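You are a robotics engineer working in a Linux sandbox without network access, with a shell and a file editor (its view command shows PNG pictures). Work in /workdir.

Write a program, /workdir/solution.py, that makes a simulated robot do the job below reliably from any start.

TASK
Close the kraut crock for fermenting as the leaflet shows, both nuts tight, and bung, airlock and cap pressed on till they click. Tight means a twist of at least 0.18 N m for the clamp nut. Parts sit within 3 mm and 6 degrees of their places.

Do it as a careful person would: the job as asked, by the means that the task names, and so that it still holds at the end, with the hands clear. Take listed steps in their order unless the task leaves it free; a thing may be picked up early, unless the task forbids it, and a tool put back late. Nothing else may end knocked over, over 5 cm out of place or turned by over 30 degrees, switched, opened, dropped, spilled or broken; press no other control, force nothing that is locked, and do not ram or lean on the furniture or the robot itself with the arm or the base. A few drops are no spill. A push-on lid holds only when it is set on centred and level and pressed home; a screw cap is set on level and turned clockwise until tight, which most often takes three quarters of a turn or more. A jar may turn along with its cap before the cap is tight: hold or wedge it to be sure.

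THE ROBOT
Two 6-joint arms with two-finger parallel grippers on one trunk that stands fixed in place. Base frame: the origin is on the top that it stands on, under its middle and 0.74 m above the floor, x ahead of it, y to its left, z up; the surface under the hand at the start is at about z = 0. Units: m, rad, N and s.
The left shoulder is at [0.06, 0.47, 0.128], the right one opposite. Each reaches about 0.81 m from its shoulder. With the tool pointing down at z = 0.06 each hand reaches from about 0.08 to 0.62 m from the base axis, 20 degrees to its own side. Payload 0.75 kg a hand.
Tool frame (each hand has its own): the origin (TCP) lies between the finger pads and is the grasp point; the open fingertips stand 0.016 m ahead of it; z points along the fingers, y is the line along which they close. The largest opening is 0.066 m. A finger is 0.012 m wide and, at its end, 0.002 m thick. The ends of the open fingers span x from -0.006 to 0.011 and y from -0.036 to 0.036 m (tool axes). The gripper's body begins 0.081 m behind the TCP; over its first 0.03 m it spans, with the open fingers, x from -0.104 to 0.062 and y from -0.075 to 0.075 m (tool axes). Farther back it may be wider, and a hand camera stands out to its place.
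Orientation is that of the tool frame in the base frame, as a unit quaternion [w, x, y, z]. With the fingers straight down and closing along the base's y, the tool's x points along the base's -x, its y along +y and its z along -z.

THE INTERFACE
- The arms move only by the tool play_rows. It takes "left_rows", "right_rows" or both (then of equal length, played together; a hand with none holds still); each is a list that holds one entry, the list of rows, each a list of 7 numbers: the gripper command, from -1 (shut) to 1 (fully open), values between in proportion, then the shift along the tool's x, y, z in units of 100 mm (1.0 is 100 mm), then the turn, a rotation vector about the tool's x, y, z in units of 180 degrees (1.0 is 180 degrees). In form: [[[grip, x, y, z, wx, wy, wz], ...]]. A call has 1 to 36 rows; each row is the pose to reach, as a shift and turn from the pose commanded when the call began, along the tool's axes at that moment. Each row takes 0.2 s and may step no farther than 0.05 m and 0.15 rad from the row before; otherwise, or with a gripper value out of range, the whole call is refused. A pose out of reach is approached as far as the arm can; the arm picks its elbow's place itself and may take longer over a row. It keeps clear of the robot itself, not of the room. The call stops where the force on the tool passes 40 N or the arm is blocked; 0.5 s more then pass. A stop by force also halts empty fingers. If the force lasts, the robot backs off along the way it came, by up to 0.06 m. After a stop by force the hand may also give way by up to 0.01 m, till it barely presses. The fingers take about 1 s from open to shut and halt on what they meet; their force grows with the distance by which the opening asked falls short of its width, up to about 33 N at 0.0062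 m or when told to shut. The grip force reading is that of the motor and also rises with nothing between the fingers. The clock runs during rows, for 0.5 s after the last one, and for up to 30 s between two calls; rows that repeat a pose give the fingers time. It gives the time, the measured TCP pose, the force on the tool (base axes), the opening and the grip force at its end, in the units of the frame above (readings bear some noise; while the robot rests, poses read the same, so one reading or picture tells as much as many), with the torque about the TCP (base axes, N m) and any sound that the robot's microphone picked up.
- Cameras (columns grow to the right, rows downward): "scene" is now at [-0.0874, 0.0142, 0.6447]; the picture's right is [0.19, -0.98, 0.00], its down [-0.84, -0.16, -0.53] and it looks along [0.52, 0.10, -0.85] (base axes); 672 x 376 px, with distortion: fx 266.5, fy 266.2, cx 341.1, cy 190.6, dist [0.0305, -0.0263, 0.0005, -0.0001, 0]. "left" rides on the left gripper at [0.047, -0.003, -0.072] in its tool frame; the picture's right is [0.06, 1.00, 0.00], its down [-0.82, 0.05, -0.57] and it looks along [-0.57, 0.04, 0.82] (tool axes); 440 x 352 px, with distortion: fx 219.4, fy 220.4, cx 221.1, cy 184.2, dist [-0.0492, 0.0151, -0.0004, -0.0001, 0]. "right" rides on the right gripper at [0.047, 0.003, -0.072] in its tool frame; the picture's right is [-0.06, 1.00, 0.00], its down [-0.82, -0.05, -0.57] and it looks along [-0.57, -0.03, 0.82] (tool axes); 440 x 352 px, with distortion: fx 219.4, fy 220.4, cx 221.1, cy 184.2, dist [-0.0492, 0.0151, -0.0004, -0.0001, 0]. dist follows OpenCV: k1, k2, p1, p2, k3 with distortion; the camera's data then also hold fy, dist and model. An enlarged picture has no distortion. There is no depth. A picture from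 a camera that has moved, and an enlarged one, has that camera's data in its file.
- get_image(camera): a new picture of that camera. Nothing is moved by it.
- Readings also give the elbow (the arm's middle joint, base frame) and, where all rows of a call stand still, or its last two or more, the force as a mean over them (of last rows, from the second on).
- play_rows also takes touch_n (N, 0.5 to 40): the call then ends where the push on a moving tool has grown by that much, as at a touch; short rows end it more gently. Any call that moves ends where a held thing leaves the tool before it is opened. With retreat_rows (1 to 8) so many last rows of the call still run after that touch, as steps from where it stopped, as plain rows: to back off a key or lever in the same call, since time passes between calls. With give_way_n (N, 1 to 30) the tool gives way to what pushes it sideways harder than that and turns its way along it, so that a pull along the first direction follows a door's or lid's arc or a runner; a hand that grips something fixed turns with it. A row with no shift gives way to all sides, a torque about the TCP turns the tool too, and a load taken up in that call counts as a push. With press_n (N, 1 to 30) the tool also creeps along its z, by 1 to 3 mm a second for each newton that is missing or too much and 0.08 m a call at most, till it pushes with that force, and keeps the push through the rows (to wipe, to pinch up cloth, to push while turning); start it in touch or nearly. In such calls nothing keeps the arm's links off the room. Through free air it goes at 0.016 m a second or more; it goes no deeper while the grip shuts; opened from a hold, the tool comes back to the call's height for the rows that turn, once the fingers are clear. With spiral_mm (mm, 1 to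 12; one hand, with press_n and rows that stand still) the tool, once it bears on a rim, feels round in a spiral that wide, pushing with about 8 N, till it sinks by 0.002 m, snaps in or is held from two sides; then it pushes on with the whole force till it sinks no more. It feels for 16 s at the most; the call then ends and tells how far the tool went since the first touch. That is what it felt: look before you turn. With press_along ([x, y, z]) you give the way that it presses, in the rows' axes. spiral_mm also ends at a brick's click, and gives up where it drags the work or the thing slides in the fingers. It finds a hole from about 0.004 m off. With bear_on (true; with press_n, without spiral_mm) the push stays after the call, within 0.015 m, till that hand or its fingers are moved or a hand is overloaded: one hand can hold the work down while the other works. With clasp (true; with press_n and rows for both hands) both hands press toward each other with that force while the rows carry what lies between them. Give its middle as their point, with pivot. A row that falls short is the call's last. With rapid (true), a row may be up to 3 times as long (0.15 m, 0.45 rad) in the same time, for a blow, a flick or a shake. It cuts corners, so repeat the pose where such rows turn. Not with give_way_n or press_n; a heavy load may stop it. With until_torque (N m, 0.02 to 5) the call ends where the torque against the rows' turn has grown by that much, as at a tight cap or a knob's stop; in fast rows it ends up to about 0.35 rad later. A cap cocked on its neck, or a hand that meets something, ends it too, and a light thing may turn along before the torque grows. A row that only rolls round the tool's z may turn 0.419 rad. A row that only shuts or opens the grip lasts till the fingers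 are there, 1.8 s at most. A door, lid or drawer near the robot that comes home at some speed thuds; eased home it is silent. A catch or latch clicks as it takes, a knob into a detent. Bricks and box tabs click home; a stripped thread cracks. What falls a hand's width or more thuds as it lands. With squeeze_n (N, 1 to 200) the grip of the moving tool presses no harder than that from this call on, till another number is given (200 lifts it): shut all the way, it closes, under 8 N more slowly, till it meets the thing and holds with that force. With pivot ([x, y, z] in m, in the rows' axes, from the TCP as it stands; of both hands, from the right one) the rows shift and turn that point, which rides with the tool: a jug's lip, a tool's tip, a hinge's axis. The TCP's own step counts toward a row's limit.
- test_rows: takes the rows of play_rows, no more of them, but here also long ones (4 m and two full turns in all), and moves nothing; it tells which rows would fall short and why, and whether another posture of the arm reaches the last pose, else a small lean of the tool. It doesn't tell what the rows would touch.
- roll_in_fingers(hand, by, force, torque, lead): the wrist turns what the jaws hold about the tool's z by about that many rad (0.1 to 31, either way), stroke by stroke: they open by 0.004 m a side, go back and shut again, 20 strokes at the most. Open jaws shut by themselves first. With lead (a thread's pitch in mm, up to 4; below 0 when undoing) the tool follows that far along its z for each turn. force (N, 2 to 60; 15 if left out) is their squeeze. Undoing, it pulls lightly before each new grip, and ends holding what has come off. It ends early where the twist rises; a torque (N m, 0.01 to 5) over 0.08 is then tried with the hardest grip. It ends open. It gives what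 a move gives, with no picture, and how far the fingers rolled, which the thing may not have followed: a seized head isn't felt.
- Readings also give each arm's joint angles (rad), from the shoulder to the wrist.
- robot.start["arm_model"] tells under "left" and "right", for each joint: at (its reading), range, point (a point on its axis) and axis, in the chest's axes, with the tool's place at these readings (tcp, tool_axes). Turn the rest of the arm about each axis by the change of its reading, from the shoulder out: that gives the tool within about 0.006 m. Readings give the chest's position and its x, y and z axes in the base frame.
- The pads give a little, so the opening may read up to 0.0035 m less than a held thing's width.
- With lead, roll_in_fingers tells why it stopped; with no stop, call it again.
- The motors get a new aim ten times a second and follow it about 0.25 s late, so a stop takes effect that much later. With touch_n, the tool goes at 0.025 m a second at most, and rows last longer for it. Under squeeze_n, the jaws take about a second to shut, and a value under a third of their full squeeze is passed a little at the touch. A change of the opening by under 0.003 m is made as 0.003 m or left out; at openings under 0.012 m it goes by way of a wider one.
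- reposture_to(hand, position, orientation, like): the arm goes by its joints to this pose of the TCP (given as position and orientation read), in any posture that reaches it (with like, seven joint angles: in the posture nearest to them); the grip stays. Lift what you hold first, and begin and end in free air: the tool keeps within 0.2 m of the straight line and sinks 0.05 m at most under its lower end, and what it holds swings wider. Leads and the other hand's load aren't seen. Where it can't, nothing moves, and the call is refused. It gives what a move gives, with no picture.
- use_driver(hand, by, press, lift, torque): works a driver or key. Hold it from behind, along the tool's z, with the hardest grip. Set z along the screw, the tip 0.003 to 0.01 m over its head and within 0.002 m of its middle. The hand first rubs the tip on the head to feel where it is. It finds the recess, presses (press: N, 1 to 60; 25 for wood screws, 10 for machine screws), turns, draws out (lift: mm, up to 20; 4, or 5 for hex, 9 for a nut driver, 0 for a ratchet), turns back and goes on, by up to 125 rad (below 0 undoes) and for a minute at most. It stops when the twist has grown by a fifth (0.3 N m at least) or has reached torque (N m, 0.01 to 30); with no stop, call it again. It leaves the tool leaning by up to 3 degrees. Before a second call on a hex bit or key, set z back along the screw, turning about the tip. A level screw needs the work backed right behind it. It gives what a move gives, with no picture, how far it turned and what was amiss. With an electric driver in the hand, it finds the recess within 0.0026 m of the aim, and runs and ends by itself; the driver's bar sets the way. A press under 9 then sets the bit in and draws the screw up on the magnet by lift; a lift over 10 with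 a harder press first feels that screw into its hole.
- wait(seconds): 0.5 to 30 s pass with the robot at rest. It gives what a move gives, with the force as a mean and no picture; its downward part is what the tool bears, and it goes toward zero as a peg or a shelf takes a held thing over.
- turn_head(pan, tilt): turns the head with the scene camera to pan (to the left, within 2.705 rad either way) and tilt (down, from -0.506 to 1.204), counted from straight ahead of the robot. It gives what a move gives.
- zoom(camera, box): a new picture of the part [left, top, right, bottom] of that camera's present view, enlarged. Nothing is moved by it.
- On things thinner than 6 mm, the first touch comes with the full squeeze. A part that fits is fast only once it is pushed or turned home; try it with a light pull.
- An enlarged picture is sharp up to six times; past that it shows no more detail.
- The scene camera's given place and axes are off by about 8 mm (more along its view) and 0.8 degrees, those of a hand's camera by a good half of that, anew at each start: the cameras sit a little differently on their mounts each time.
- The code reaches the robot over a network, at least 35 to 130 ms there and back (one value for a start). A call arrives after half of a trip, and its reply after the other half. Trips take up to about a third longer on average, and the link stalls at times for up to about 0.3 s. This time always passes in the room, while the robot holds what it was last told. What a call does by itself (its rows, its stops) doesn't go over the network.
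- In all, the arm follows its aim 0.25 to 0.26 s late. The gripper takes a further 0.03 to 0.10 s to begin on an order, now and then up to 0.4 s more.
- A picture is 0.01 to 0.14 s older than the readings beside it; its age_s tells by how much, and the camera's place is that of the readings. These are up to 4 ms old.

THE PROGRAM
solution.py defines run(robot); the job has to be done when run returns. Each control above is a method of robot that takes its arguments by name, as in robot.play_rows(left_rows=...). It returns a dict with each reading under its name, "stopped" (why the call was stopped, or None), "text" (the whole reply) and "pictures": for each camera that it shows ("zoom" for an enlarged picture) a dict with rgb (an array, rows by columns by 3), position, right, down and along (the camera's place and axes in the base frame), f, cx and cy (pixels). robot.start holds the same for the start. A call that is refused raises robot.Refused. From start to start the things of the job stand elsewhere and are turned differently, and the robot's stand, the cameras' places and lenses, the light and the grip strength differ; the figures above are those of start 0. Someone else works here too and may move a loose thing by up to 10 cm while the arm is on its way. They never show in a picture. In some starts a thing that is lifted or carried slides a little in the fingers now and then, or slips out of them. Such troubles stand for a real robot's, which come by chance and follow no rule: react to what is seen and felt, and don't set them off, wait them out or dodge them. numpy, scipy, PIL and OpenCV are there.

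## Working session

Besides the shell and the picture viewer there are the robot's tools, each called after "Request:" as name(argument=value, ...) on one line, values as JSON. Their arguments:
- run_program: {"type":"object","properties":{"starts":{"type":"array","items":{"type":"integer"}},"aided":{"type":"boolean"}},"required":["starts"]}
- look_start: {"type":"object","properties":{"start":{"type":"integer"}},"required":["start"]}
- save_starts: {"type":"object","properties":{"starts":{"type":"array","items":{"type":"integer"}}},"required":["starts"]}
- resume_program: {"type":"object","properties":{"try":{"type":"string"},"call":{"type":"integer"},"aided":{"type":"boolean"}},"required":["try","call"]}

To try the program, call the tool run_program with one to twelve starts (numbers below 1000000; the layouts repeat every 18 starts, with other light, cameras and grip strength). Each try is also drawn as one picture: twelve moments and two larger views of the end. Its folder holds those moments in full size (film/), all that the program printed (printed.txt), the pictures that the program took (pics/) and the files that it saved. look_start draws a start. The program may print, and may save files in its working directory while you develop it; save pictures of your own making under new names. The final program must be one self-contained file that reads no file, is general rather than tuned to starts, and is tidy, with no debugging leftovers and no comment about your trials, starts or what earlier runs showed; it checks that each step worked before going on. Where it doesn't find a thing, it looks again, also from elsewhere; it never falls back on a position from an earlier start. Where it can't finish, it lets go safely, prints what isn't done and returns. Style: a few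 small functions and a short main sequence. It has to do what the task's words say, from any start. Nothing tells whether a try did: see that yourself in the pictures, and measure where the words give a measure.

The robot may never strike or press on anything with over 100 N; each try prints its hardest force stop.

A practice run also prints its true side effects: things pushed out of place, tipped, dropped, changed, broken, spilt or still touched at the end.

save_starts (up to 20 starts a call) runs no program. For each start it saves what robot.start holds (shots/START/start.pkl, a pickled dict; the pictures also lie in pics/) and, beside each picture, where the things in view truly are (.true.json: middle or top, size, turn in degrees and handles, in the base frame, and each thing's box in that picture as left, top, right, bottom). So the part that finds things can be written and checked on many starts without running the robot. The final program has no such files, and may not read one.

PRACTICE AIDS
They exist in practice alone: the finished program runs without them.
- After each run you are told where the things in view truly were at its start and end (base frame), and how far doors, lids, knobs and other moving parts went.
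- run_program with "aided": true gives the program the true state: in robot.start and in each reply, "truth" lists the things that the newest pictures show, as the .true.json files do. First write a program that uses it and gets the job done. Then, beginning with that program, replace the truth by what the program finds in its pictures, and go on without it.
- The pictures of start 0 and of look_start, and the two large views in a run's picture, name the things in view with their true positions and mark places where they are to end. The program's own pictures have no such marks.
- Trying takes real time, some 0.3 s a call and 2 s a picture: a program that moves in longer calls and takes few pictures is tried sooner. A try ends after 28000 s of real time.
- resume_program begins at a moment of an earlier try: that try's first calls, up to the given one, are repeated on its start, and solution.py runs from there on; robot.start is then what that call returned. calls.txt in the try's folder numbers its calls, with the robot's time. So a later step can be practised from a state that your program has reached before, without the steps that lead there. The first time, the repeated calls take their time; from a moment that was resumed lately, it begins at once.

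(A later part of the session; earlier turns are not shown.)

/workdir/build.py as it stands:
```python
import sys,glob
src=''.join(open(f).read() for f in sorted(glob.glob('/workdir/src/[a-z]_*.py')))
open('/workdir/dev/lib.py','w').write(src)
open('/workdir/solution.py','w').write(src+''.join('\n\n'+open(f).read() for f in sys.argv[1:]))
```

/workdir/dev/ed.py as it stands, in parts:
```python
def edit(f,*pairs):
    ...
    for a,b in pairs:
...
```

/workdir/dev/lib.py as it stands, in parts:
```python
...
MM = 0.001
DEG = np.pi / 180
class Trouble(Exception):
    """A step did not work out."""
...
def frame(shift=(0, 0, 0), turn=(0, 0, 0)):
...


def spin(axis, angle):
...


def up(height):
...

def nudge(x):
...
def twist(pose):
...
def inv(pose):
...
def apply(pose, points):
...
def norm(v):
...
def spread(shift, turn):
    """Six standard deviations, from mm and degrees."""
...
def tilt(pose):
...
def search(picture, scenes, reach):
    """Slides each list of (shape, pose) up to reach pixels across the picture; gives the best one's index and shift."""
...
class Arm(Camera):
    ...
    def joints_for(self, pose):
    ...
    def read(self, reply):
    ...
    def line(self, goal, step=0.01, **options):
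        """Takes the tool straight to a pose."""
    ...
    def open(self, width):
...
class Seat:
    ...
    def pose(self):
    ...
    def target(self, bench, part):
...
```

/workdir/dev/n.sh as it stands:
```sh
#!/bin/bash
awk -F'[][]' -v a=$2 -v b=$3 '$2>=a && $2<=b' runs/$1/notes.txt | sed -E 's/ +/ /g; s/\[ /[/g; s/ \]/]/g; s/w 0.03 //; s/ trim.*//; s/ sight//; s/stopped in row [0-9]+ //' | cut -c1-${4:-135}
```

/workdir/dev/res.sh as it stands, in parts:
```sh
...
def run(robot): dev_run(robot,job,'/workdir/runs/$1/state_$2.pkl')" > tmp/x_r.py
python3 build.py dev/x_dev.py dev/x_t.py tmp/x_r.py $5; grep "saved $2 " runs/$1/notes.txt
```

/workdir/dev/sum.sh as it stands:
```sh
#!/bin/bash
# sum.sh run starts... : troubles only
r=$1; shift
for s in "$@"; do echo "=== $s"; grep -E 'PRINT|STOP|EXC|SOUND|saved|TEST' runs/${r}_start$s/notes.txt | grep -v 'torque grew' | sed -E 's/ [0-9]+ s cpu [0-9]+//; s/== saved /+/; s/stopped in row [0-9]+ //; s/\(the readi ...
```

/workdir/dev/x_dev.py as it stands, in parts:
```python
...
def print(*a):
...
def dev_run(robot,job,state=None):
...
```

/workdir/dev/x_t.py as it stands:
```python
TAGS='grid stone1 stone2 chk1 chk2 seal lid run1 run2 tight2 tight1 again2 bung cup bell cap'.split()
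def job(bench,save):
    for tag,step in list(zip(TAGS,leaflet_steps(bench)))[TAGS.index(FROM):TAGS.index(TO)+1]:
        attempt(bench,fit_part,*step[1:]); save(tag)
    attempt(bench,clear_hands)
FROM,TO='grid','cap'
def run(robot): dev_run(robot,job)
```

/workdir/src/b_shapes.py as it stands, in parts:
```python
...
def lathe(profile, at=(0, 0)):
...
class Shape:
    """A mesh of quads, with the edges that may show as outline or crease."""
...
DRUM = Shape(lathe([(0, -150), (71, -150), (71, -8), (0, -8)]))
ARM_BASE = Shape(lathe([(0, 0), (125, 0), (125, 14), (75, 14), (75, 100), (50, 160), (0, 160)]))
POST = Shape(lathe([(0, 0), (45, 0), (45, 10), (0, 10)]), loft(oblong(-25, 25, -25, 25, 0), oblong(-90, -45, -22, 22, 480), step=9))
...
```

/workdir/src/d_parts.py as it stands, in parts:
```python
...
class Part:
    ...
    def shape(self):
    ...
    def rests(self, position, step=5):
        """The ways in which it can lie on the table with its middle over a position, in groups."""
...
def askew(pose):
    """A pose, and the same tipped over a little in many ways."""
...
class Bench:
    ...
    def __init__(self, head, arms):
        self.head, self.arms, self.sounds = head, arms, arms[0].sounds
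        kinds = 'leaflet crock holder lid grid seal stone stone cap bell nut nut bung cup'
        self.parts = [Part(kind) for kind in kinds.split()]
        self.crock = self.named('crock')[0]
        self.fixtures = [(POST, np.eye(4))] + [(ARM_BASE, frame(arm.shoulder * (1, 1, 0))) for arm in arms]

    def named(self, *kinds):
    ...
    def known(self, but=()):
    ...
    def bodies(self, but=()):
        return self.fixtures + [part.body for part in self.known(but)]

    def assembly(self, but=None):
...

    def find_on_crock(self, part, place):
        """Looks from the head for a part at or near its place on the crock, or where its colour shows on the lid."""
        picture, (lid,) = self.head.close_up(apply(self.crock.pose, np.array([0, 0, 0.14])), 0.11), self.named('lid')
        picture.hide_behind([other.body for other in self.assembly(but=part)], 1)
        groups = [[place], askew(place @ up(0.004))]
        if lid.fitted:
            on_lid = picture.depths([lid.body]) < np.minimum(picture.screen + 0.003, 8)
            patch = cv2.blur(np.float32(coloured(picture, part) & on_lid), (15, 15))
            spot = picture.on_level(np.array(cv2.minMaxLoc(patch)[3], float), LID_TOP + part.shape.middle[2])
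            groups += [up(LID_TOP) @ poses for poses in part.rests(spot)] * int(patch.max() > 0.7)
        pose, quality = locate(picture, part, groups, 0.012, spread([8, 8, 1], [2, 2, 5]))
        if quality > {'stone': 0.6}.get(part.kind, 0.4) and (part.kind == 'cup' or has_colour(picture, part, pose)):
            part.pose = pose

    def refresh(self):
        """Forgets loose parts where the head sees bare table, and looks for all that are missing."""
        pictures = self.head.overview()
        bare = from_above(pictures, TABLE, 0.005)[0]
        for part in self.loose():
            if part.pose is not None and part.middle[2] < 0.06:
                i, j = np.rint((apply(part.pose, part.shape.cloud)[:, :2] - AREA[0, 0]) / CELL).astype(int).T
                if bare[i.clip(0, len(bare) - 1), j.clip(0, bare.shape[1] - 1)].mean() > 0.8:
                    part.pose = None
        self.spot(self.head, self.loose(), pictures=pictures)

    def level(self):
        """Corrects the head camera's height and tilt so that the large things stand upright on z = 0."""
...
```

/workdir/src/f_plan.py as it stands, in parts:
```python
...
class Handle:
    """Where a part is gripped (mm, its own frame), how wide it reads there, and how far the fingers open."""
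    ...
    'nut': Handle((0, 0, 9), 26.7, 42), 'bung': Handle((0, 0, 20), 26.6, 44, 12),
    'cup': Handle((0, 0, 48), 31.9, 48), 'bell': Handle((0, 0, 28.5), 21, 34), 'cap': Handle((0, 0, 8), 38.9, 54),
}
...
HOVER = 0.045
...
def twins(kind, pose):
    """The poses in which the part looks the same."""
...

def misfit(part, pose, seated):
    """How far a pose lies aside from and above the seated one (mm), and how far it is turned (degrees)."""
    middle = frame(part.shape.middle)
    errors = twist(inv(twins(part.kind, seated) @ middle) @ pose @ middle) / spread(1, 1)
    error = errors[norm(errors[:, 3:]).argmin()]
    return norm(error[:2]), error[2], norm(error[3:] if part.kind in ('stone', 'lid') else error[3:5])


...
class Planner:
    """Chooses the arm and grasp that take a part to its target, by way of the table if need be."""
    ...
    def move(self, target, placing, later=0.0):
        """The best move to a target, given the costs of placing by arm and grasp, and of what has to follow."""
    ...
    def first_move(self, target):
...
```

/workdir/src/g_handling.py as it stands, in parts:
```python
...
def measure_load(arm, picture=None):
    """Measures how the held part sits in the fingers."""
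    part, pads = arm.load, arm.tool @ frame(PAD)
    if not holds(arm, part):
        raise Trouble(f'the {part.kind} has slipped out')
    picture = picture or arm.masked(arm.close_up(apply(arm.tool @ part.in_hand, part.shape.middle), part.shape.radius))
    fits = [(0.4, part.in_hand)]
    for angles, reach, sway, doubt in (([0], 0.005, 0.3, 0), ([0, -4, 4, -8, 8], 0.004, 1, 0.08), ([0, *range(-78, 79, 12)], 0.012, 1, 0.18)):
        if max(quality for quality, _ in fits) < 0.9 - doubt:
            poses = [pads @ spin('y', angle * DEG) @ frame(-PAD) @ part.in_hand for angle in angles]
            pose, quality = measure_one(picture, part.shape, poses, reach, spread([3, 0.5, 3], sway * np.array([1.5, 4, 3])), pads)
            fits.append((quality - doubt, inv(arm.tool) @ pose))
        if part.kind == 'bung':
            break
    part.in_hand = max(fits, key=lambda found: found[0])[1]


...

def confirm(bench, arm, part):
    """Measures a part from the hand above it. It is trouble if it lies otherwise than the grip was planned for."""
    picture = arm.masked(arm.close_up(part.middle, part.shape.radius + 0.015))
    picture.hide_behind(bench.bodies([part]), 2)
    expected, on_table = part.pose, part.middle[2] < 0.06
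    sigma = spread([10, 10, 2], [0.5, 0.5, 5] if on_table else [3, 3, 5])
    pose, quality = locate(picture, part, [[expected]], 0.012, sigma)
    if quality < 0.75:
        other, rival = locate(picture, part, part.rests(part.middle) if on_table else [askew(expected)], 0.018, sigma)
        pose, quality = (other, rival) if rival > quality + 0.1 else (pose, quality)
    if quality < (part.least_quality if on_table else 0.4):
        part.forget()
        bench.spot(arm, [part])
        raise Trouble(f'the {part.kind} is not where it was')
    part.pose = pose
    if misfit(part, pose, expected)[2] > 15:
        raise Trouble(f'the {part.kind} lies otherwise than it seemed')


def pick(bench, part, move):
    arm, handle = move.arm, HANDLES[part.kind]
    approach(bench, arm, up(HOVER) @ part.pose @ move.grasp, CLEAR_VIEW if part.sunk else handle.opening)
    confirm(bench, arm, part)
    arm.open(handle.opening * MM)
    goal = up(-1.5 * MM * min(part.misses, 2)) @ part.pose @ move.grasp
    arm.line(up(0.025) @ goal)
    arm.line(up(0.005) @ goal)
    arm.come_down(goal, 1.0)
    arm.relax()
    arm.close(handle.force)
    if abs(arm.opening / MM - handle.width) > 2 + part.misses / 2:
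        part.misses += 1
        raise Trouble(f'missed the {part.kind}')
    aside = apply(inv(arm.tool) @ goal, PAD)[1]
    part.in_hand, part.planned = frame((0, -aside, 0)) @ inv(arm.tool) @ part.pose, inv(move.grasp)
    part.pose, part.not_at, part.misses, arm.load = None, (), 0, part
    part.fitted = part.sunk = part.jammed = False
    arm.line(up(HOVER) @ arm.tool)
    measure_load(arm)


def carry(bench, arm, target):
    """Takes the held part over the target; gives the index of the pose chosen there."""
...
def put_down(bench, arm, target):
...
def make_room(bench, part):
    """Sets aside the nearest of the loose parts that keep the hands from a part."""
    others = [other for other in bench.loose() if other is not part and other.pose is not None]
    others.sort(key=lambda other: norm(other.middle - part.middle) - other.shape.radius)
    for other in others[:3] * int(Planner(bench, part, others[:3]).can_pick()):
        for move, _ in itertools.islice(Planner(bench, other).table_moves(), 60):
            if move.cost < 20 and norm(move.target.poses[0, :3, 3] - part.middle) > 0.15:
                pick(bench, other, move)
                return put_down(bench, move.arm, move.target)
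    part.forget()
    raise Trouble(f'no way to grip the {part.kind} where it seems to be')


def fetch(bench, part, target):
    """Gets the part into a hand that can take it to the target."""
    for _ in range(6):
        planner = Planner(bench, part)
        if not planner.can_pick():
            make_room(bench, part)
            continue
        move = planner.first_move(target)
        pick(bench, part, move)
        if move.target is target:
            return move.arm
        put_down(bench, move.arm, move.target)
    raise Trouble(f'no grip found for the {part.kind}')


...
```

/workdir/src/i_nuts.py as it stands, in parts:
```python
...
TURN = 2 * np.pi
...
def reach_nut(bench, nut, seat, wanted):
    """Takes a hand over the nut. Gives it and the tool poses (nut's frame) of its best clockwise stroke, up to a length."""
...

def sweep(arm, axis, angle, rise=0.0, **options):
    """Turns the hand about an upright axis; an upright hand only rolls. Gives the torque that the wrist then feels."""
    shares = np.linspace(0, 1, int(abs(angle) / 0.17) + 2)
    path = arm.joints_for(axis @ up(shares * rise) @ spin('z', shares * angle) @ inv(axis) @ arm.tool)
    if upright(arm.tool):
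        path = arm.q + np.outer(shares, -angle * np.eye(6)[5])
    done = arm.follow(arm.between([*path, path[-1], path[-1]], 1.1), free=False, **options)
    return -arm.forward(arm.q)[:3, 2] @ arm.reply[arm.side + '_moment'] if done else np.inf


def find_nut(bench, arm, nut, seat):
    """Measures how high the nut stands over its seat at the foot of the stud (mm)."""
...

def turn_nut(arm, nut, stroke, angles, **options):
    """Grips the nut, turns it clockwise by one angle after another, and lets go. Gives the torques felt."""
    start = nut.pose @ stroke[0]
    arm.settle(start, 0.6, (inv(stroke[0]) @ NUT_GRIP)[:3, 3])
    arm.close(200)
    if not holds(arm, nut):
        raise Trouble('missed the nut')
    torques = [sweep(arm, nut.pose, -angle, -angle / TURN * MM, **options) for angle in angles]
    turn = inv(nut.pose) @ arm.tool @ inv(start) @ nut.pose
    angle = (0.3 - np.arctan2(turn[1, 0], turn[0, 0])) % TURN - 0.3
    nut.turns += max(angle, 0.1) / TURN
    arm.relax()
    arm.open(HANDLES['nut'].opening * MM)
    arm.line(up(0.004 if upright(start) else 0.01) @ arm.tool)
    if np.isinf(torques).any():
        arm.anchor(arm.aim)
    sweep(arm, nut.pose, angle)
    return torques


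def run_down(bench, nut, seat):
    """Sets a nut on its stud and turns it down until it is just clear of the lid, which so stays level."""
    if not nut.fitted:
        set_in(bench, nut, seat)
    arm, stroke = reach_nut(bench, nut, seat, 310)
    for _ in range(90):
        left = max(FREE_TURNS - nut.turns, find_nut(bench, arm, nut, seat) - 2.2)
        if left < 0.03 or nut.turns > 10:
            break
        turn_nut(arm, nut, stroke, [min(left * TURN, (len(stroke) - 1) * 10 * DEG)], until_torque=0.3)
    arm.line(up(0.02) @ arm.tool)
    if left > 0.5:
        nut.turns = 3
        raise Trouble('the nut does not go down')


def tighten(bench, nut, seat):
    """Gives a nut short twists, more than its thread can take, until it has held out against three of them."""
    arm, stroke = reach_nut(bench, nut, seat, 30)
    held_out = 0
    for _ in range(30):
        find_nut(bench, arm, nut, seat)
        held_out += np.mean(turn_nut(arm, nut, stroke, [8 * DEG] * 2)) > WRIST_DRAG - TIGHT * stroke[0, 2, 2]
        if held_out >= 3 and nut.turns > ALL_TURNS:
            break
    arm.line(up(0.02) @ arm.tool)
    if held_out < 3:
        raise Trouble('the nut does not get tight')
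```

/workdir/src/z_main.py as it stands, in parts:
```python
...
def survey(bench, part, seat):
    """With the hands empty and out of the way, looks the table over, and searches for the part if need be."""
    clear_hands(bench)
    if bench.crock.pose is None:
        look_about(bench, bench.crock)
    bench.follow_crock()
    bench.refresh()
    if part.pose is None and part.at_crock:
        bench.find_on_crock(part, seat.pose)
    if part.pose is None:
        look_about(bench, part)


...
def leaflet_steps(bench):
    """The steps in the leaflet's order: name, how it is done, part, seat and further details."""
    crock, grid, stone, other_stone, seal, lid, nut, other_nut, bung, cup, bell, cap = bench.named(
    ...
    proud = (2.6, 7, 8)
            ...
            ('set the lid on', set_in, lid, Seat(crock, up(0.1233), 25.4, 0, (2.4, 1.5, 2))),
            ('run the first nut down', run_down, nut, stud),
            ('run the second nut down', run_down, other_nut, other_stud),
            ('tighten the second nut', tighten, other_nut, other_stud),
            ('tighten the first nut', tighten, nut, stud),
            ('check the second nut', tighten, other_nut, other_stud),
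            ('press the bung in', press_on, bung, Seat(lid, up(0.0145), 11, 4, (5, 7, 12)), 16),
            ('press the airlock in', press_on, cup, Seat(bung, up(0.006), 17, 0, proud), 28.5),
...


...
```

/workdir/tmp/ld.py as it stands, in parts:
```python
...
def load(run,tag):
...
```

```bash
cd /workdir && python3 - <<'E'
import sys
sys.path.insert(0,'dev'); from ed import edit
edit('src/b_shapes.py',("ARM_BASE = Shape(lathe([(0, 0), (125, 0), (125, 14), (75, 14), (75, 100), (50, 160), (0, 160)]))",
 "ARM_BASE = Shape(lathe([(0, 0), (106, 0), (106, 12), (72, 12), (72, 100), (50, 160), (0, 160)]))"))
edit('src/d_parts.py',
("""        self.fixtures = [(POST, np.eye(4))] + [(ARM_BASE, frame(arm.shoulder * (1, 1, 0))) for arm in arms]
""",""),
("""        return self.fixtures + [part.body for part in self.known(but)]
""","""        bases = [(ARM_BASE, frame(apply(nudge(arm.errors[6:12]), arm.shoulder) * (1, 1, 0))) for arm in self.arms]
        return [(POST, np.eye(4)), *bases, *[part.body for part in self.known(but)]]
"""),
('''    def find_on_crock(self, part, place):
        """Looks from the head for a part at or near its place on the crock, or where its colour shows on the lid."""
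''','''    def find_on_crock(self, part, seat):
        """Looks from the head for a part in, near or across its seat, or where its colour shows on the lid."""
'''),
("""        groups = [[place], askew(place @ up(0.004))]
        if lid.fitted:
""","""        groups = [[seat.pose], askew(seat.pose @ up(0.004))]
        if lid.fitted:
            top = apply(seat.on.pose, seat.on.shape.cloud)[:, 2].max()
            groups += [up(top) @ poses for poses in part.rests(seat.pose[:3, 3])[1:]]
"""),
('''        """Forgets loose parts where the head sees bare table, and looks for all that are missing."""
''','''        """Forgets loose parts where the head sees bare table (but not the clear cup), and looks for the missing."""
'''),
("if part.pose is not None and part.middle[2] < 0.06:\n                i, j","if part.pose is not None and part.middle[2] < 0.06 and part.kind != 'cup':\n                i, j"))
edit('src/z_main.py',("bench.find_on_crock(part, seat.pose)","bench.find_on_crock(part, seat)"),
("""            ('run the first nut down', run_down, nut, stud),
            ('run the second nut down', run_down, other_nut, other_stud),
            ('tighten the second nut', tighten, other_nut, other_stud),
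            ('tighten the first nut', tighten, nut, stud),
            ('check the second nut', tighten, other_nut, other_stud),
""","""            ('start the first nut', run_down, nut, stud, 0.8),
            ('run the second nut down', run_down, other_nut, other_stud, 0),
            ('run the first nut down', run_down, nut, stud, 0),
            ('tighten the first nut', tighten, nut, stud),
            ('tighten the second nut', tighten, other_nut, other_stud),
            ('check the first nut', tighten, nut, stud),
"""))
edit('dev/x_t.py',("run1 run2 tight2 tight1 again2","start1 run2 run1 tight1 tight2 again1"))
edit('src/f_plan.py',("'bell': Handle((0, 0, 28.5), 21, 34)","'bell': Handle((0, 0, 24), 21, 34)"),
('''def misfit(part, pose, seated):
    """How far a pose lies aside from and above the seated one (mm), and how far it is turned (degrees)."""
    middle = frame(part.shape.middle)
    errors = twist(inv(twins(part.kind, seated) @ middle) @ pose @ middle) / spread(1, 1)
    error = errors[norm(errors[:, 3:]).argmin()]
''','''def nearest_twin(kind, pose, other):
    poses = twins(kind, pose)
    return poses[norm(twist(inv(poses) @ other)[:, 3:]).argmin()]


def misfit(part, pose, seated):
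    """How far a pose lies aside from and above the seated one (mm), and how far it is turned (degrees)."""
    middle = frame(part.shape.middle)
    error = twist(inv(nearest_twin(part.kind, seated, pose) @ middle) @ pose @ middle) / spread(1, 1)
'''))
edit('src/g_handling.py',
("        if part.kind == 'bung':\n            break","        if part.kind == 'bung' or part.sunk:\n            break"),
('''    """Measures a part from the hand above it. It is trouble if it lies otherwise than the grip was planned for."""''',
 '''    """Measures a part from the hand above it, and tells whether it lies as the grip was planned for."""'''),
("""    part.pose = pose
    if misfit(part, pose, expected)[2] > 15:
        raise Trouble(f'the {part.kind} lies otherwise than it seemed')
""","""    part.pose = nearest_twin(part.kind, pose, expected)
    return misfit(part, pose, expected)[2] < 15
"""),
("""def pick(bench, part, move):
    arm,""",'''def pick(bench, part, move):
    """Lifts a part, unless a close look calls for another plan. Tells which."""
    arm,'''),
("    confirm(bench, arm, part)\n","    if not confirm(bench, arm, part):\n        return False\n"),
("""    arm.line(up(HOVER) @ arm.tool)
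    measure_load(arm)

""","""    arm.line(up(HOVER) @ arm.tool)
    measure_load(arm)
    return True

"""),
("""                pick(bench, other, move)
                return put_down(bench, move.arm, move.target)
""","""                if pick(bench, other, move):
                    put_down(bench, move.arm, move.target)
                return
"""),
("""        pick(bench, part, move)
        if move.target is target:
            return move.arm
        put_down(bench, move.arm, move.target)
""","""        if pick(bench, part, move):
            if move.target is target:
                return move.arm
            put_down(bench, move.arm, move.target)
"""),
("    for _ in range(6):\n        planner = Planner(bench, part)","    for _ in range(7):\n        planner = Planner(bench, part)"))
edit('src/i_nuts.py',
('''def sweep(arm, axis, angle, rise=0.0, **options):
    """Turns the hand about an upright axis; an upright hand only rolls. Gives the torque that the wrist then feels."""''',
'''def sweep(arm, axis, angle, shift=(0, 0, 0), **options):
    """Turns the hand about an upright axis, with a shift; an upright hand only rolls. Gives the torque then felt."""'''),
("path = arm.joints_for(axis @ up(shares * rise) @ spin('z', shares * angle) @ inv(axis) @ arm.tool)",
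 "path = arm.joints_for(frame(np.outer(shares, shift)) @ axis @ spin('z', shares * angle) @ inv(axis) @ arm.tool)"),
('''def turn_nut(arm, nut, stroke, angles, **options):
    """Grips the nut, turns it clockwise by one angle after another, and lets go. Gives the torques felt."""
''','''def turn_nut(arm, nut, stroke, angles, home, **options):
    """Grips the nut, turns it clockwise by one angle after another, and lets go. Gives the torques felt.

    The hand draws toward the nut's home meanwhile, so that many strokes don't walk the crock across the table.
    """
'''),
("""    torques = [sweep(arm, nut.pose, -angle, -angle / TURN * MM, **options) for angle in angles]
""","""    back = np.clip(0.25 * (home - nut.middle)[:2], -0.003, 0.003) / len(angles)
    torques = [sweep(arm, nut.pose, -angle, (*back, -angle / TURN * MM), **options) for angle in angles]
"""),
('''def run_down(bench, nut, seat):
    """Sets a nut on its stud and turns it down until it is just clear of the lid, which so stays level."""''',
'''def run_down(bench, nut, seat, spare):
    """Sets a nut on its stud and turns it down to some spare turns short of the lid, which so stays level."""'''),
("""    arm, stroke = reach_nut(bench, nut, seat, 310)
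""","""    arm, stroke = reach_nut(bench, nut, seat, 310)
    home, longest = nut.middle, (len(stroke) - 1) * 10 * DEG
"""),
("find_nut(bench, arm, nut, seat) - 2.2)\n","find_nut(bench, arm, nut, seat) - 2.2) - spare\n"),
("[min(left * TURN, (len(stroke) - 1) * 10 * DEG)], until_torque=0.3)","[min(left * TURN, longest)], home, until_torque=0.3)"),
("    held_out = 0\n","    home, held_out = nut.middle, 0\n"),
("np.mean(turn_nut(arm, nut, stroke, [8 * DEG] * 2))","max(turn_nut(arm, nut, stroke, [8 * DEG] * 2, home))"))
E
python3 build.py dev/x_dev.py dev/x_t.py; cat dev/res.sh; python3 - <<'E'
import sys; sys.path.insert(0,'tmp')
from ld import *
for run,tag in (('040_start124','bell'),('040_start116','cup')):
    b=load(run,tag)
    cap=b.named('cap')[0]; pl=Planner(b,cap); c=pl.picking; print(run,np.sort(c.ravel())[:8],np.isfinite(c).sum())
    step=leaflet_steps(b)[-1]; m=pl.first_move(step[3].target(b,cap)); print(m.cost,m.arm.side,180-tilt(cap.pose@m.grasp)/DEG,m.target.eye)
E
```

```text
#!/bin/bash
# res.sh 034_start1 statetag FROM TO : build for resuming; prints the call number
cd /workdir; echo "FROM,TO='$3','$4'
def run(robot): dev_run(robot,job,'/workdir/runs/$1/state_$2.pkl')" > tmp/x_r.py
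python3 build.py dev/x_dev.py dev/x_t.py tmp/x_r.py $5; grep "saved $2 " runs/$1/notes.txt
040_start124 [0.09 0.09 0.1  0.1  0.1  0.1  0.1  0.15] 95
1.2034586570051502 right 9.998157774937624 [-0.09  0.    0.63]
040_start116 [0.09 0.09 0.1  0.1  0.15 0.15 0.15 0.15] 80
2.287415358375095 right 20.007761583915595 [-0.09  0.01  0.66]
```

```bash
cd /workdir && for s in "124 bell" "116 exc" "121 bung" "113 lid"; do set -- $s; n=$(grep "saved $2 " runs/040_start$1/notes.txt | sed -E 's/\[([0-9]+)\].*/\1/'); echo $1 $n; sed -n "${n}p" runs/040_start$1/calls.txt; done; head -3 runs/040_start124/calls.txt
cat > tmp/x_r.py <<'E'
CASES=[(124,'bell','cap','cap'),(116,'exc','bell','cap'),(121,'bung','cup','cup'),(113,'lid','start1','again1')]
def run(robot):
    global FROM,TO
    best=[]
    for s,tag,a,b in CASES:
        N=open(f'/workdir/runs/040_start{s}/notes.txt').read(); n=int(re.search(r'\[(\d+)\] == saved %s '%tag,N)[1])
        t=[float(l.split()[1]) for l in open(f'/workdir/runs/040_start{s}/calls.txt') if l.split()[0]==str(n)][0]
        best.append((abs(t-robot.start.get('clock',0)),s,tag,a,b))
    _,s,tag,FROM,TO=min(best) if 'clock' in robot.start else [x for x in best if f'start{x[1]}' in os.getcwd()][0]
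    dev_run(robot,job,f'/workdir/runs/040_start{s}/state_{tag}.pkl')
E
python3 - <<'E'
s=open('/workdir/tmp/x_r.py').read()
s=s[:s.index('def run')]+'''def run(robot):
    global FROM,TO
    s,tag,FROM,TO=[c for c in CASES if os.getcwd().endswith(f'start{c[0]}')][0]
    dev_run(robot,job,f'/workdir/runs/040_start{s}/state_{tag}.pkl')
'''
open('/workdir/tmp/x_r.py','w').write(s)
E
python3 build.py dev/x_dev.py dev/x_t.py tmp/x_r.py; ls runs | grep -v '_start[0-9]*$' | head
```

```text
124 1678
1678 2994.0 s zoom
116 1983
1983 3429.6 s zoom
121 1465
1465 2646.6 s zoom
113 696
696 1126.8 s zoom
1 3.7 s play_rows
2 4.5 s reposture_to
3 5.6 s play_rows
```

Request:
resume_program(try="040_start124", call=1678)

```text
start 124: the program ran to its end; ended at 3108 s after 70 calls; force stops 0; side effects: none; picture: runs/041_start124/film.png
truly, at the start (base frame, m): kraut crock middle [0.379, -0.094, 0.075], turned -97.0 degrees; pressing grid middle [0.02, 0.155, 0.019], turned 22.0 degrees; weight stone middle [0.297, 0.088, 0.016], turned 149.0 degrees; weight stone middle [0.403, 0.272, 0.016], turned 161.0 degrees; rubber seal middle [0.207, 0.346, 0.004], turned 128.0 degrees; crock lid middle [0.308, -0.35, 0.013], turned -84.0 degrees; airlock bell middle [0.027, -0.227, 0.015], turned 44.0 degrees; clamp nut middle [0.389, 0.114, 0.008], turned -89.0 degrees; clamp nut middle [0.137, -0.105, 0.008], turned 127.0 degrees; rubber bung middle [0.135, -0.254, 0.012], turned 107.0 degrees; airlock cup middle [0.148, 0.004, 0.017], turned 100.0 degrees; dust cap middle [0.179, -0.395, 0.006], turned 153.0 degrees; airlock holder middle [0.185, -0.22, 0.012], turned -90.0 degrees; kraut crock leaflet middle [0.59, -0.023, 0.133], turned -91.0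 degrees
truly, at the end (base frame, m): kraut crock middle [0.373, -0.091, 0.075], turned -97.0 degrees; weight stone middle [0.403, -0.094, 0.094], turned -97.0 degrees; weight stone middle [0.345, -0.087, 0.094], turned 83.0 degrees; rubber seal middle [0.373, -0.091, 0.119], turned -125.0 degrees; crock lid middle [0.372, -0.09, 0.136], turned 84.0 degrees; airlock bell middle [0.374, -0.089, 0.183], turned -1.0 degrees; clamp nut middle [0.382, -0.012, 0.142], turned -136.0 degrees; clamp nut middle [0.363, -0.171, 0.142], turned 115.0 degrees; rubber bung middle [0.372, -0.09, 0.149], turned 60.0 degrees; airlock cup middle [0.372, -0.09, 0.173], turned 86.0 degrees; dust cap middle [0.372, -0.09, 0.2], turned 36.0 degrees; airlock holder middle [0.185, -0.22, 0.012], turned -90.0 degrees
```

Request:
resume_program(try="040_start116", call=1983)

```text
start 116: the program ran to its end; ended at 4015 s after 385 calls; force stops 2, the hardest at 41 N; side effects: kc cap is still touched; picture: runs/042_start116/film.png
truly, at the start (base frame, m): kraut crock middle [0.403, -0.073, 0.075], turned -89.0 degrees; pressing grid middle [0.241, 0.071, 0.019], turned -167.0 degrees; weight stone middle [0.432, 0.102, 0.016], turned -75.0 degrees; weight stone middle [0.189, 0.222, 0.016], turned -89.0 degrees; rubber seal middle [0.401, 0.317, 0.004], turned 159.0 degrees; crock lid middle [0.442, -0.393, 0.013], turned -21.0 degrees; airlock bell middle [0.112, -0.185, 0.015], turned -163.0 degrees; clamp nut middle [0.169, -0.279, 0.008], turned 76.0 degrees; clamp nut middle [0.091, -0.28, 0.008], turned -70.0 degrees; rubber bung middle [0.233, -0.149, 0.012], turned -122.0 degrees; airlock cup middle [0.416, -0.221, 0.017], turned 17.0 degrees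; dust cap middle [0.176, -0.391, 0.006], turned -115.0 degrees; airlock holder middle [0.235, -0.27, 0.012], turned -90.0 degrees; kraut crock leaflet middle [0.62, -0.038, 0.133], turned -92.0 degrees
truly, at the end (base frame, m): kraut crock middle [0.404, -0.074, 0.075], turned -95.0 degrees; pressing grid middle [0.405, -0.073, 0.094], turned 167.0 degrees; weight stone middle [0.377, -0.07, 0.094], turned 85.0 degrees; rubber seal middle [0.404, -0.074, 0.119], turned 132.0 degrees; crock lid middle [0.404, -0.073, 0.136], turned 85.0 degrees; airlock bell middle [0.281, -0.011, 0.011], turned 110.0 degrees; clamp nut middle [0.411, 0.006, 0.142], turned 144.0 degrees; clamp nut middle [0.397, -0.154, 0.142], turned -116.0 degrees; rubber bung middle [0.404, -0.074, 0.15], turned -116.0 degrees; airlock cup middle [0.404, -0.074, 0.174], turned -86.0 degrees; dust cap middle [0.335, -0.084, 0.226], turned -38.0 degrees; airlock holder middle [0.235, -0.27, 0.012], turned -90.0 degrees; kraut crock leaflet middle [0.62, -0.038, 0.133], turned -92.0 degrees
EXC Trouble('too many tries')
```

Request:
resume_program(try="040_start113", call=696, aided=true)

```text
start 113: the program ran to its end; ended at 3921 s after 1377 calls; force stops 0; side effects: none; picture: runs/043_start113/film.png
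truly, at the start (base frame, m): kraut crock middle [0.448, -0.029, 0.075], turned -152.0 degrees; pressing grid middle [0.196, 0.306, 0.019], turned -97.0 degrees; weight stone middle [0.247, 0.157, 0.016], turned 174.0 degrees; weight stone middle [0.511, 0.144, 0.016], turned -24.0 degrees; rubber seal middle [0.509, 0.304, 0.004], turned -89.0 degrees; crock lid middle [0.463, -0.34, 0.013], turned 81.0 degrees; airlock bell middle [0.23, -0.459, 0.015], turned -45.0 degrees; clamp nut middle [0.288, -0.129, 0.008], turned 90.0 degrees; clamp nut middle [0.274, -0.049, 0.008], turned -69.0 degrees; rubber bung middle [0.208, -0.235, 0.012], turned -151.0 degrees; airlock cup middle [0.363, -0.183, 0.017], turned 113.0 degrees; dust cap middle [0.142, -0.296, 0.006], turned 150.0 degrees; airlock holder middle [0.285, -0.22, 0.012], turned -90.0 degrees; kraut crock leaflet middle [0.691, -0.022, 0.133], turned -87.0 degrees
truly, at the end (base frame, m): kraut crock middle [0.457, -0.008, 0.075], turned -138.0 degrees; pressing grid middle [0.459, -0.006, 0.094], turned -114.0 degrees; weight stone middle [0.476, -0.03, 0.094], turned -138.0 degrees; weight stone middle [0.438, 0.014, 0.094], turned 43.0 degrees; rubber seal middle [0.458, -0.008, 0.119], turned -96.0 degrees; crock lid middle [0.457, -0.007, 0.136], turned -137.0 degrees; airlock bell middle [0.23, -0.459, 0.015], turned -45.0 degrees; clamp nut middle [0.516, 0.046, 0.142], turned 33.0 degrees; clamp nut middle [0.398, -0.062, 0.142], turned -95.0 degrees; rubber bung middle [0.208, -0.235, 0.012], turned -151.0 degrees; airlock cup middle [0.363, -0.183, 0.017], turned 113.0 degrees; dust cap middle [0.142, -0.296, 0.006], turned 150.0 degrees; airlock holder middle [0.285, -0.22, 0.012],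 turned -90.0 degrees
```

```bash
cd /workdir; dev/n.sh 042_start116 0 3000 130 | head -90; dev/sum.sh 043 113; python3 tmp/drift.py 043_start113
```

```text
[1999] bell r 0.68 0.8 own 0.43/0.41 [1.8 5.6 181.3] mis [6. -1.9 0.7]
[1999] PRINT trying again: no way to grip the bell where it seems to be
[2014] failed bell [4. 6. 160. 0. 12. 35. 0. 83. 4. 83. 223. 47. 35. 36. 10. 81.] [25. 9. 165. 0. 34. 39. 0. 153. 13. 122. 234. 48
[2014] PRINT trying again: the bell is not seen at the crock
[2030] bell r 0.78 0.82 own 0.27/0.54 [3.9 -1.2 185.9] mis [3.2 2.8 0.3]
[2030] PRINT trying again: no way to grip the bell where it seems to be
[2046] failed bell [3. 12. 121. 0. 40. 41. 15. 99. 1. 76. 222. 46. 35. 36. 16. 82.] [20. 16. 139. 0. 43. 43. 17. 199. 11. 121. 235
[2046] PRINT trying again: the bell is not seen at the crock
[2061] failed bell [5. 2. 91. 0. 11. 0. 14. 130. 1. 69. 224. 48. 35. 36. 16. 82.] [20. 2. 100. 0. 24. 0. 15. 203. 10. 122. 234. 49
[2061] PRINT trying again: the bell is not seen at the crock
[2076] failed bell [3. 7. 152. 0. 45. 36. 0. 55. 4. 84. 221. 46. 35. 36. 9. 85.] [26. 9. 158. 0. 46. 38. 0. 117. 13. 128. 235. 47.
[2076] PRINT trying again: the bell is not seen at the crock
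[2092] failed bell [3. 4. 136. 0. 0. 29. 0. 59. 0. 84. 168. 46. 35. 36. 0. 0.] [26. 5. 145. 0. 0. 32. 0. 119. 0. 125. 177. 47. 35.
[2092] PRINT trying again: the bell is not seen at the crock
[2108] bell r 0.73 0.83 own 0.55/0.00 [-1.5 -0.4 183.] mis [2.3 -0.3 0.6]
[2108] == saved bell 1703 s cpu 49
[2131] picked cap right cost 2.2 lean 21 w 38.6 [1.7 0.8 1.3 0.6 -0.7 -0.1]
[2137] cap r 0.87 0.83 own 1.00/1.00 [1.1 -2.3 227.2] mis [2.3 26. 0.5]
[2145] cap r 0.91 0.84 own 1.00/0.86 [1. 0.2 222.2] mis [0.3 21. 4.2]
[2150] SOUND heard: pop
[2158] cap r 0.86 0.84 own 0.89/0.00 [2.4 -1.6 220.2] mis [2.3 19. 8.6]
[2161] cap r 0.9 0.85 own 1.00/0.00 [0.7 -1. 223.8] mis [0.9 22.5 4.3]
[2165] cap r 0.88 0.87 own 0.95/0.00 [1.3 -1.1 219.9] mis [1.3 18.7 0.9]
[2172] cap r 0.92 0.88 own 0.98/0.00 [2.1 -0.8 218.7] mis [1.4 17.4 5.9]
[2182] cap r 0.91 0.88 own 0.90/0.00 [1.4 -0.2 218.4] mis [0.7 17.2 7.3]
[2195] cap r 0.88 0.87 own 0.79/0.00 [3. -2.2 216.5] mis [3. 15.2 6.9]
[2198] cap r 0.89 0.86 own 0.79/0.00 [1.6 -3.5 223.8] mis [3.6 22.6 6.4]
[2203] cap r 0.85 0.85 own 0.84/0.00 [-0.1 0.2 217.2] mis [0.9 15.9 1.]
[2213] cap r 0.82 0.9 own 0.65/0.00 [3.5 -2.3 215.9] mis [3.3 14.5 5.6]
[2216] cap r 0.93 0.86 own 0.98/0.00 [2.5 -2.4 221.7] mis [3. 20.4 29.3]
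[2216] PRINT trying again: the cap has shifted too far in the fingers
[2246] picked cap right cost 5.8 lean 10 w 53.8 [5.1 3.3 3.5 10.6 -13.2 -0.6]
[2261] picked cap right cost 3.2 lean 11 w 38.8 [0.3 -1.1 1.9 -0.9 -0.2 -0.1]
[2286] picked cap right cost 1.8 lean 19 w 38.6 [0.6 -0.9 1. 0.4 0.6 -0.2]
[2291] cap r 0.84 0.87 own 1.00/0.26 [-0.4 1.3 224.7] mis [1.7 23.4 0.6]
[2298] cap r 0.81 0.88 own 1.00/0.25 [0.6 -1.6 219.4] mis [1.6 18.2 19.]
[2298] PRINT trying again: the cap has shifted too far in the fingers
[2313] PRINT trying again: the arm was held up: it fell short
[2316] PRINT trying again: the arm was held up: it fell short
[2319] TEST right hand would fall short: row 5, 6, 7, 8, 9, 10, 11, 12, 13, 14, 15, 16, 17, 18, 19, 20, 21, 22, 23, 24, 25, 26, 27
[2320] TEST right hand would fall short: row 3, 4, 5, 6, 7, 8, 9, 10, 11, 12, 13, 14, 15, 16, 17, 18, 19, 20, 21, 22, 23, 24, 25 (
[2321] TEST right hand would fall short: row 3, 4, 5, 6, 7, 8, 9, 10, 11, 12, 13, 14, 15, 16, 17, 18, 19, 20, 21, 22, 23 (row 3: j
[2321] PRINT trying again: no clear way for the arm
[2324] PRINT trying again: the arm was held up: it fell short
[2327] TEST right hand would fall short: row 6, 7, 8, 9, 10, 11, 12, 13, 14, 15, 16, 17, 18, 19, 20, 21, 22, 23, 24, 25, 26, 27, 2
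[2328] TEST right hand would fall short: row 2, 3, 4, 5, 6, 7, 8, 9, 10, 11, 12, 13, 14, 15, 16, 17, 18, 19, 20, 21, 22, 23, 24 (r
[2328] PRINT trying again: no clear way for the arm
[2331] TEST right hand would fall short: row 3, 4, 5, 6, 7, 8, 9, 10, 11, 12, 13, 14, 15, 16, 17, 18, 19, 20, 21, 22, 23, 24, 25, 
[2332] TEST right hand would fall short: row 3, 4, 5, 6, 7, 8, 9, 10, 11, 12, 13, 14, 15, 16 (row 3: joint 6 at its end (1 is at t
[2333] TEST right hand would fall short: row 2, 3, 4, 5, 6, 7, 8, 9, 10, 11, 12, 13, 14, 15 (row 2: joint 6 at its end (1 is at th
[2334] TEST right hand would fall short: row 2, 3, 4, 5, 6, 7, 8, 9, 10, 11, 12, 13, 14, 15, 16, 17, 18, 19, 20, 21, 22, 23, 24, 2
[2335] TEST right hand would fall short: row 3, 4, 5, 6, 7, 8, 9, 10, 11, 12, 13, 14, 15, 16, 17, 18, 19, 20, 21, 22, 23, 24, 25, 
[2336] TEST right hand would fall short: row 3, 4, 5, 6, 7, 8, 9, 10, 11, 12, 13, 14, 15, 16, 17, 18, 19, 20, 21, 22, 23, 24, 25, 
[2336] PRINT trying again: no clear way for the arm
[2339] TEST right hand would fall short: row 2, 3, 4, 5, 6, 7, 8, 9, 10, 11, 12, 13, 14, 15, 16, 17, 18, 19, 20, 21, 22, 23, 24, 2
[2340] TEST right hand would fall short: row 3, 4, 5, 6, 7, 8, 9, 10, 11, 12, 13, 14, 15, 16, 17, 18, 19, 20, 21, 22, 23, 24, 25, 
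[2341] TEST right hand would fall short: row 2, 3, 4, 5, 6, 7, 8, 9, 10, 11, 12, 13, 14, 15, 16, 17, 18, 19, 20, 21, 22, 23, 24, 2
[2342] TEST right hand would fall short: row 3, 4, 5, 6, 7, 8, 9, 10, 11, 12, 13, 14, 15, 16, 17, 18, 19, 20, 21, 22, 23, 24, 25, 
[2343] TEST right hand would fall short: row 5, 6, 7, 8, 9, 10, 11, 12, 13, 14, 15, 16, 17, 18, 19, 20, 21, 22, 23, 24, 25, 26, 27
[2344] TEST right hand would fall short: row 2, 3, 4, 5, 6, 7, 8, 9, 10, 11, 12, 13, 14, 15, 16, 17, 18, 19, 20, 21, 22, 23, 24, 2
[2344] PRINT trying again: no clear way for the arm
[2347] TEST right hand would fall short: row 3, 4, 5, 6, 7, 8, 9, 10, 11, 12, 13, 14, 15, 16, 17, 18, 19, 20, 21, 22, 23, 24, 25, 
[2348] TEST right hand would fall short: row 3, 4, 5, 6, 7, 8, 9, 10, 11, 12, 13, 14, 15, 16, 17, 18, 19, 20, 21, 22, 23, 24, 25, 
[2349] TEST right hand would fall short: row 3, 4, 5, 6, 7, 8, 9, 10, 11, 12, 13, 14, 15, 16, 17, 18, 19, 20, 21, 22, 23, 24, 25, 
[2350] TEST right hand would fall short: row 2, 3, 4, 5, 6, 7, 8, 9, 10, 11, 12, 13, 14, 15, 16, 17, 18, 19, 20, 21, 22, 23, 24, 2
[2351] TEST right hand would fall short: row 4, 5, 6, 7, 8, 9, 10, 11, 12, 13, 14, 15, 16, 17, 18, 19, 20, 21, 22, 23, 24, 25, 26,
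[2352] TEST right hand would fall short: row 2, 3, 4, 5, 6, 7, 8, 9, 10, 11, 12, 13, 14, 15, 16, 17, 18, 19, 20, 21, 22, 23, 24, 2
[2352] PRINT trying again: no clear way for the arm
[2355] TEST right hand would fall short: row 2, 3, 4, 5, 6, 7, 8, 9, 10, 11, 12, 13, 14, 15, 16, 17, 18, 19, 20, 21, 22, 23, 24 (r
[2356] TEST right hand would fall short: row 2, 3, 4, 5, 6, 7, 8, 9, 10, 11, 12, 13, 14, 15, 16, 17, 18, 19, 20, 21, 22, 23, 24, 2
[2357] TEST right hand would fall short: row 3, 4, 5, 6, 7, 8, 9, 10, 11, 12, 13, 14, 15, 16, 17, 18, 19, 20, 21, 22, 23, 24, 25, 
[2358] TEST right hand would fall short: row 2, 3, 4, 5, 6, 7, 8, 9, 10, 11, 12, 13, 14, 15, 16, 17, 18, 19, 20, 21, 22, 23, 24, 2
[2359] TEST right hand would fall short: row 3, 4, 5, 6, 7, 8, 9, 10, 11, 12, 13, 14, 15, 16, 17, 18, 19, 20, 21, 22, 23, 24, 25, 
[2360] TEST right hand would fall short: row 2, 3, 4, 5, 6, 7, 8, 9, 10, 11, 12, 13, 14, 15, 16, 17, 18, 19, 20, 21, 22, 23, 24, 2
[2360] PRINT trying again: no clear way for the arm
[2363] TEST right hand would fall short: row 2, 3, 4, 5, 6, 7, 8, 9, 10, 11, 12, 13, 14, 15, 16, 17, 18, 19, 20, 21, 22, 23, 24 (r
[2364] TEST right hand would fall short: row 3, 4, 5, 6, 7, 8, 9, 10, 11, 12, 13, 14, 15, 16, 17, 18, 19, 20, 21, 22, 23, 24, 25, 
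[2365] TEST right hand would fall short: row 2, 3, 4, 5, 6, 7, 8, 9, 10, 11, 12, 13, 14, 15, 16, 17, 18, 19, 20, 21, 22, 23, 24, 2
[2366] TEST right hand would fall short: row 2, 3, 4, 5, 6, 7, 8, 9, 10, 11, 12, 13, 14, 15, 16, 17, 18, 19, 20, 21, 22, 23, 24, 2
[2367] TEST right hand would fall short: row 2, 3, 4, 5, 6, 7, 8, 9, 10, 11, 12, 13, 14, 15, 16, 17, 18, 19, 20, 21, 22, 23, 24, 2
[2368] TEST right hand would fall short: row 4, 5, 6, 7, 8, 9, 10, 11, 12, 13, 14, 15, 16, 17, 18, 19, 20, 21, 22, 23, 24, 25, 26,
[2368] PRINT trying again: no clear way for the arm
[2368] EXC (Trouble('too many tries'), ['attempt'])
[2368] == saved exc 2093 s cpu 105
=== 113
[1195] +start1 [1472] +run2 [1562] +run1 [1804] +tight1 [1964] +tight2 [2069] +again1 
043_start113
   743 left 6 40.0 n 37 nut [ 1.1 27.4] crock [ 8.7 17. ] 9 z 141.6 136.7 q 0.84 0.85
   1251 right 15 10.0 n 16 nut [-0.6 -1.9] crock [-1.7 -1.1] 1 z 140.8 135.2 q 0.80 0.80
   1484 left 7 40.0 n 6 nut [-2.5  8.4] crock [1.3 4.1] 4 z 136.3 135.7 q 0.87 0.85
   1574 left 4 35.0 n 18 nut [-0.2  1.2] crock [0.4 0.7] 1 z 135.5 135.3 q 0.87 0.86
   1815 right 4 5.0 n 12 nut [-0.1  0.3] crock [-0.   0.1] -0 z 135.6 135.2 q 0.82 0.81
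   1975 left 4 30.0 n 7 nut [-0.   0.4] crock [0.3 0.4] 0 z 135.5 135.5 q 0.87 0.86
```

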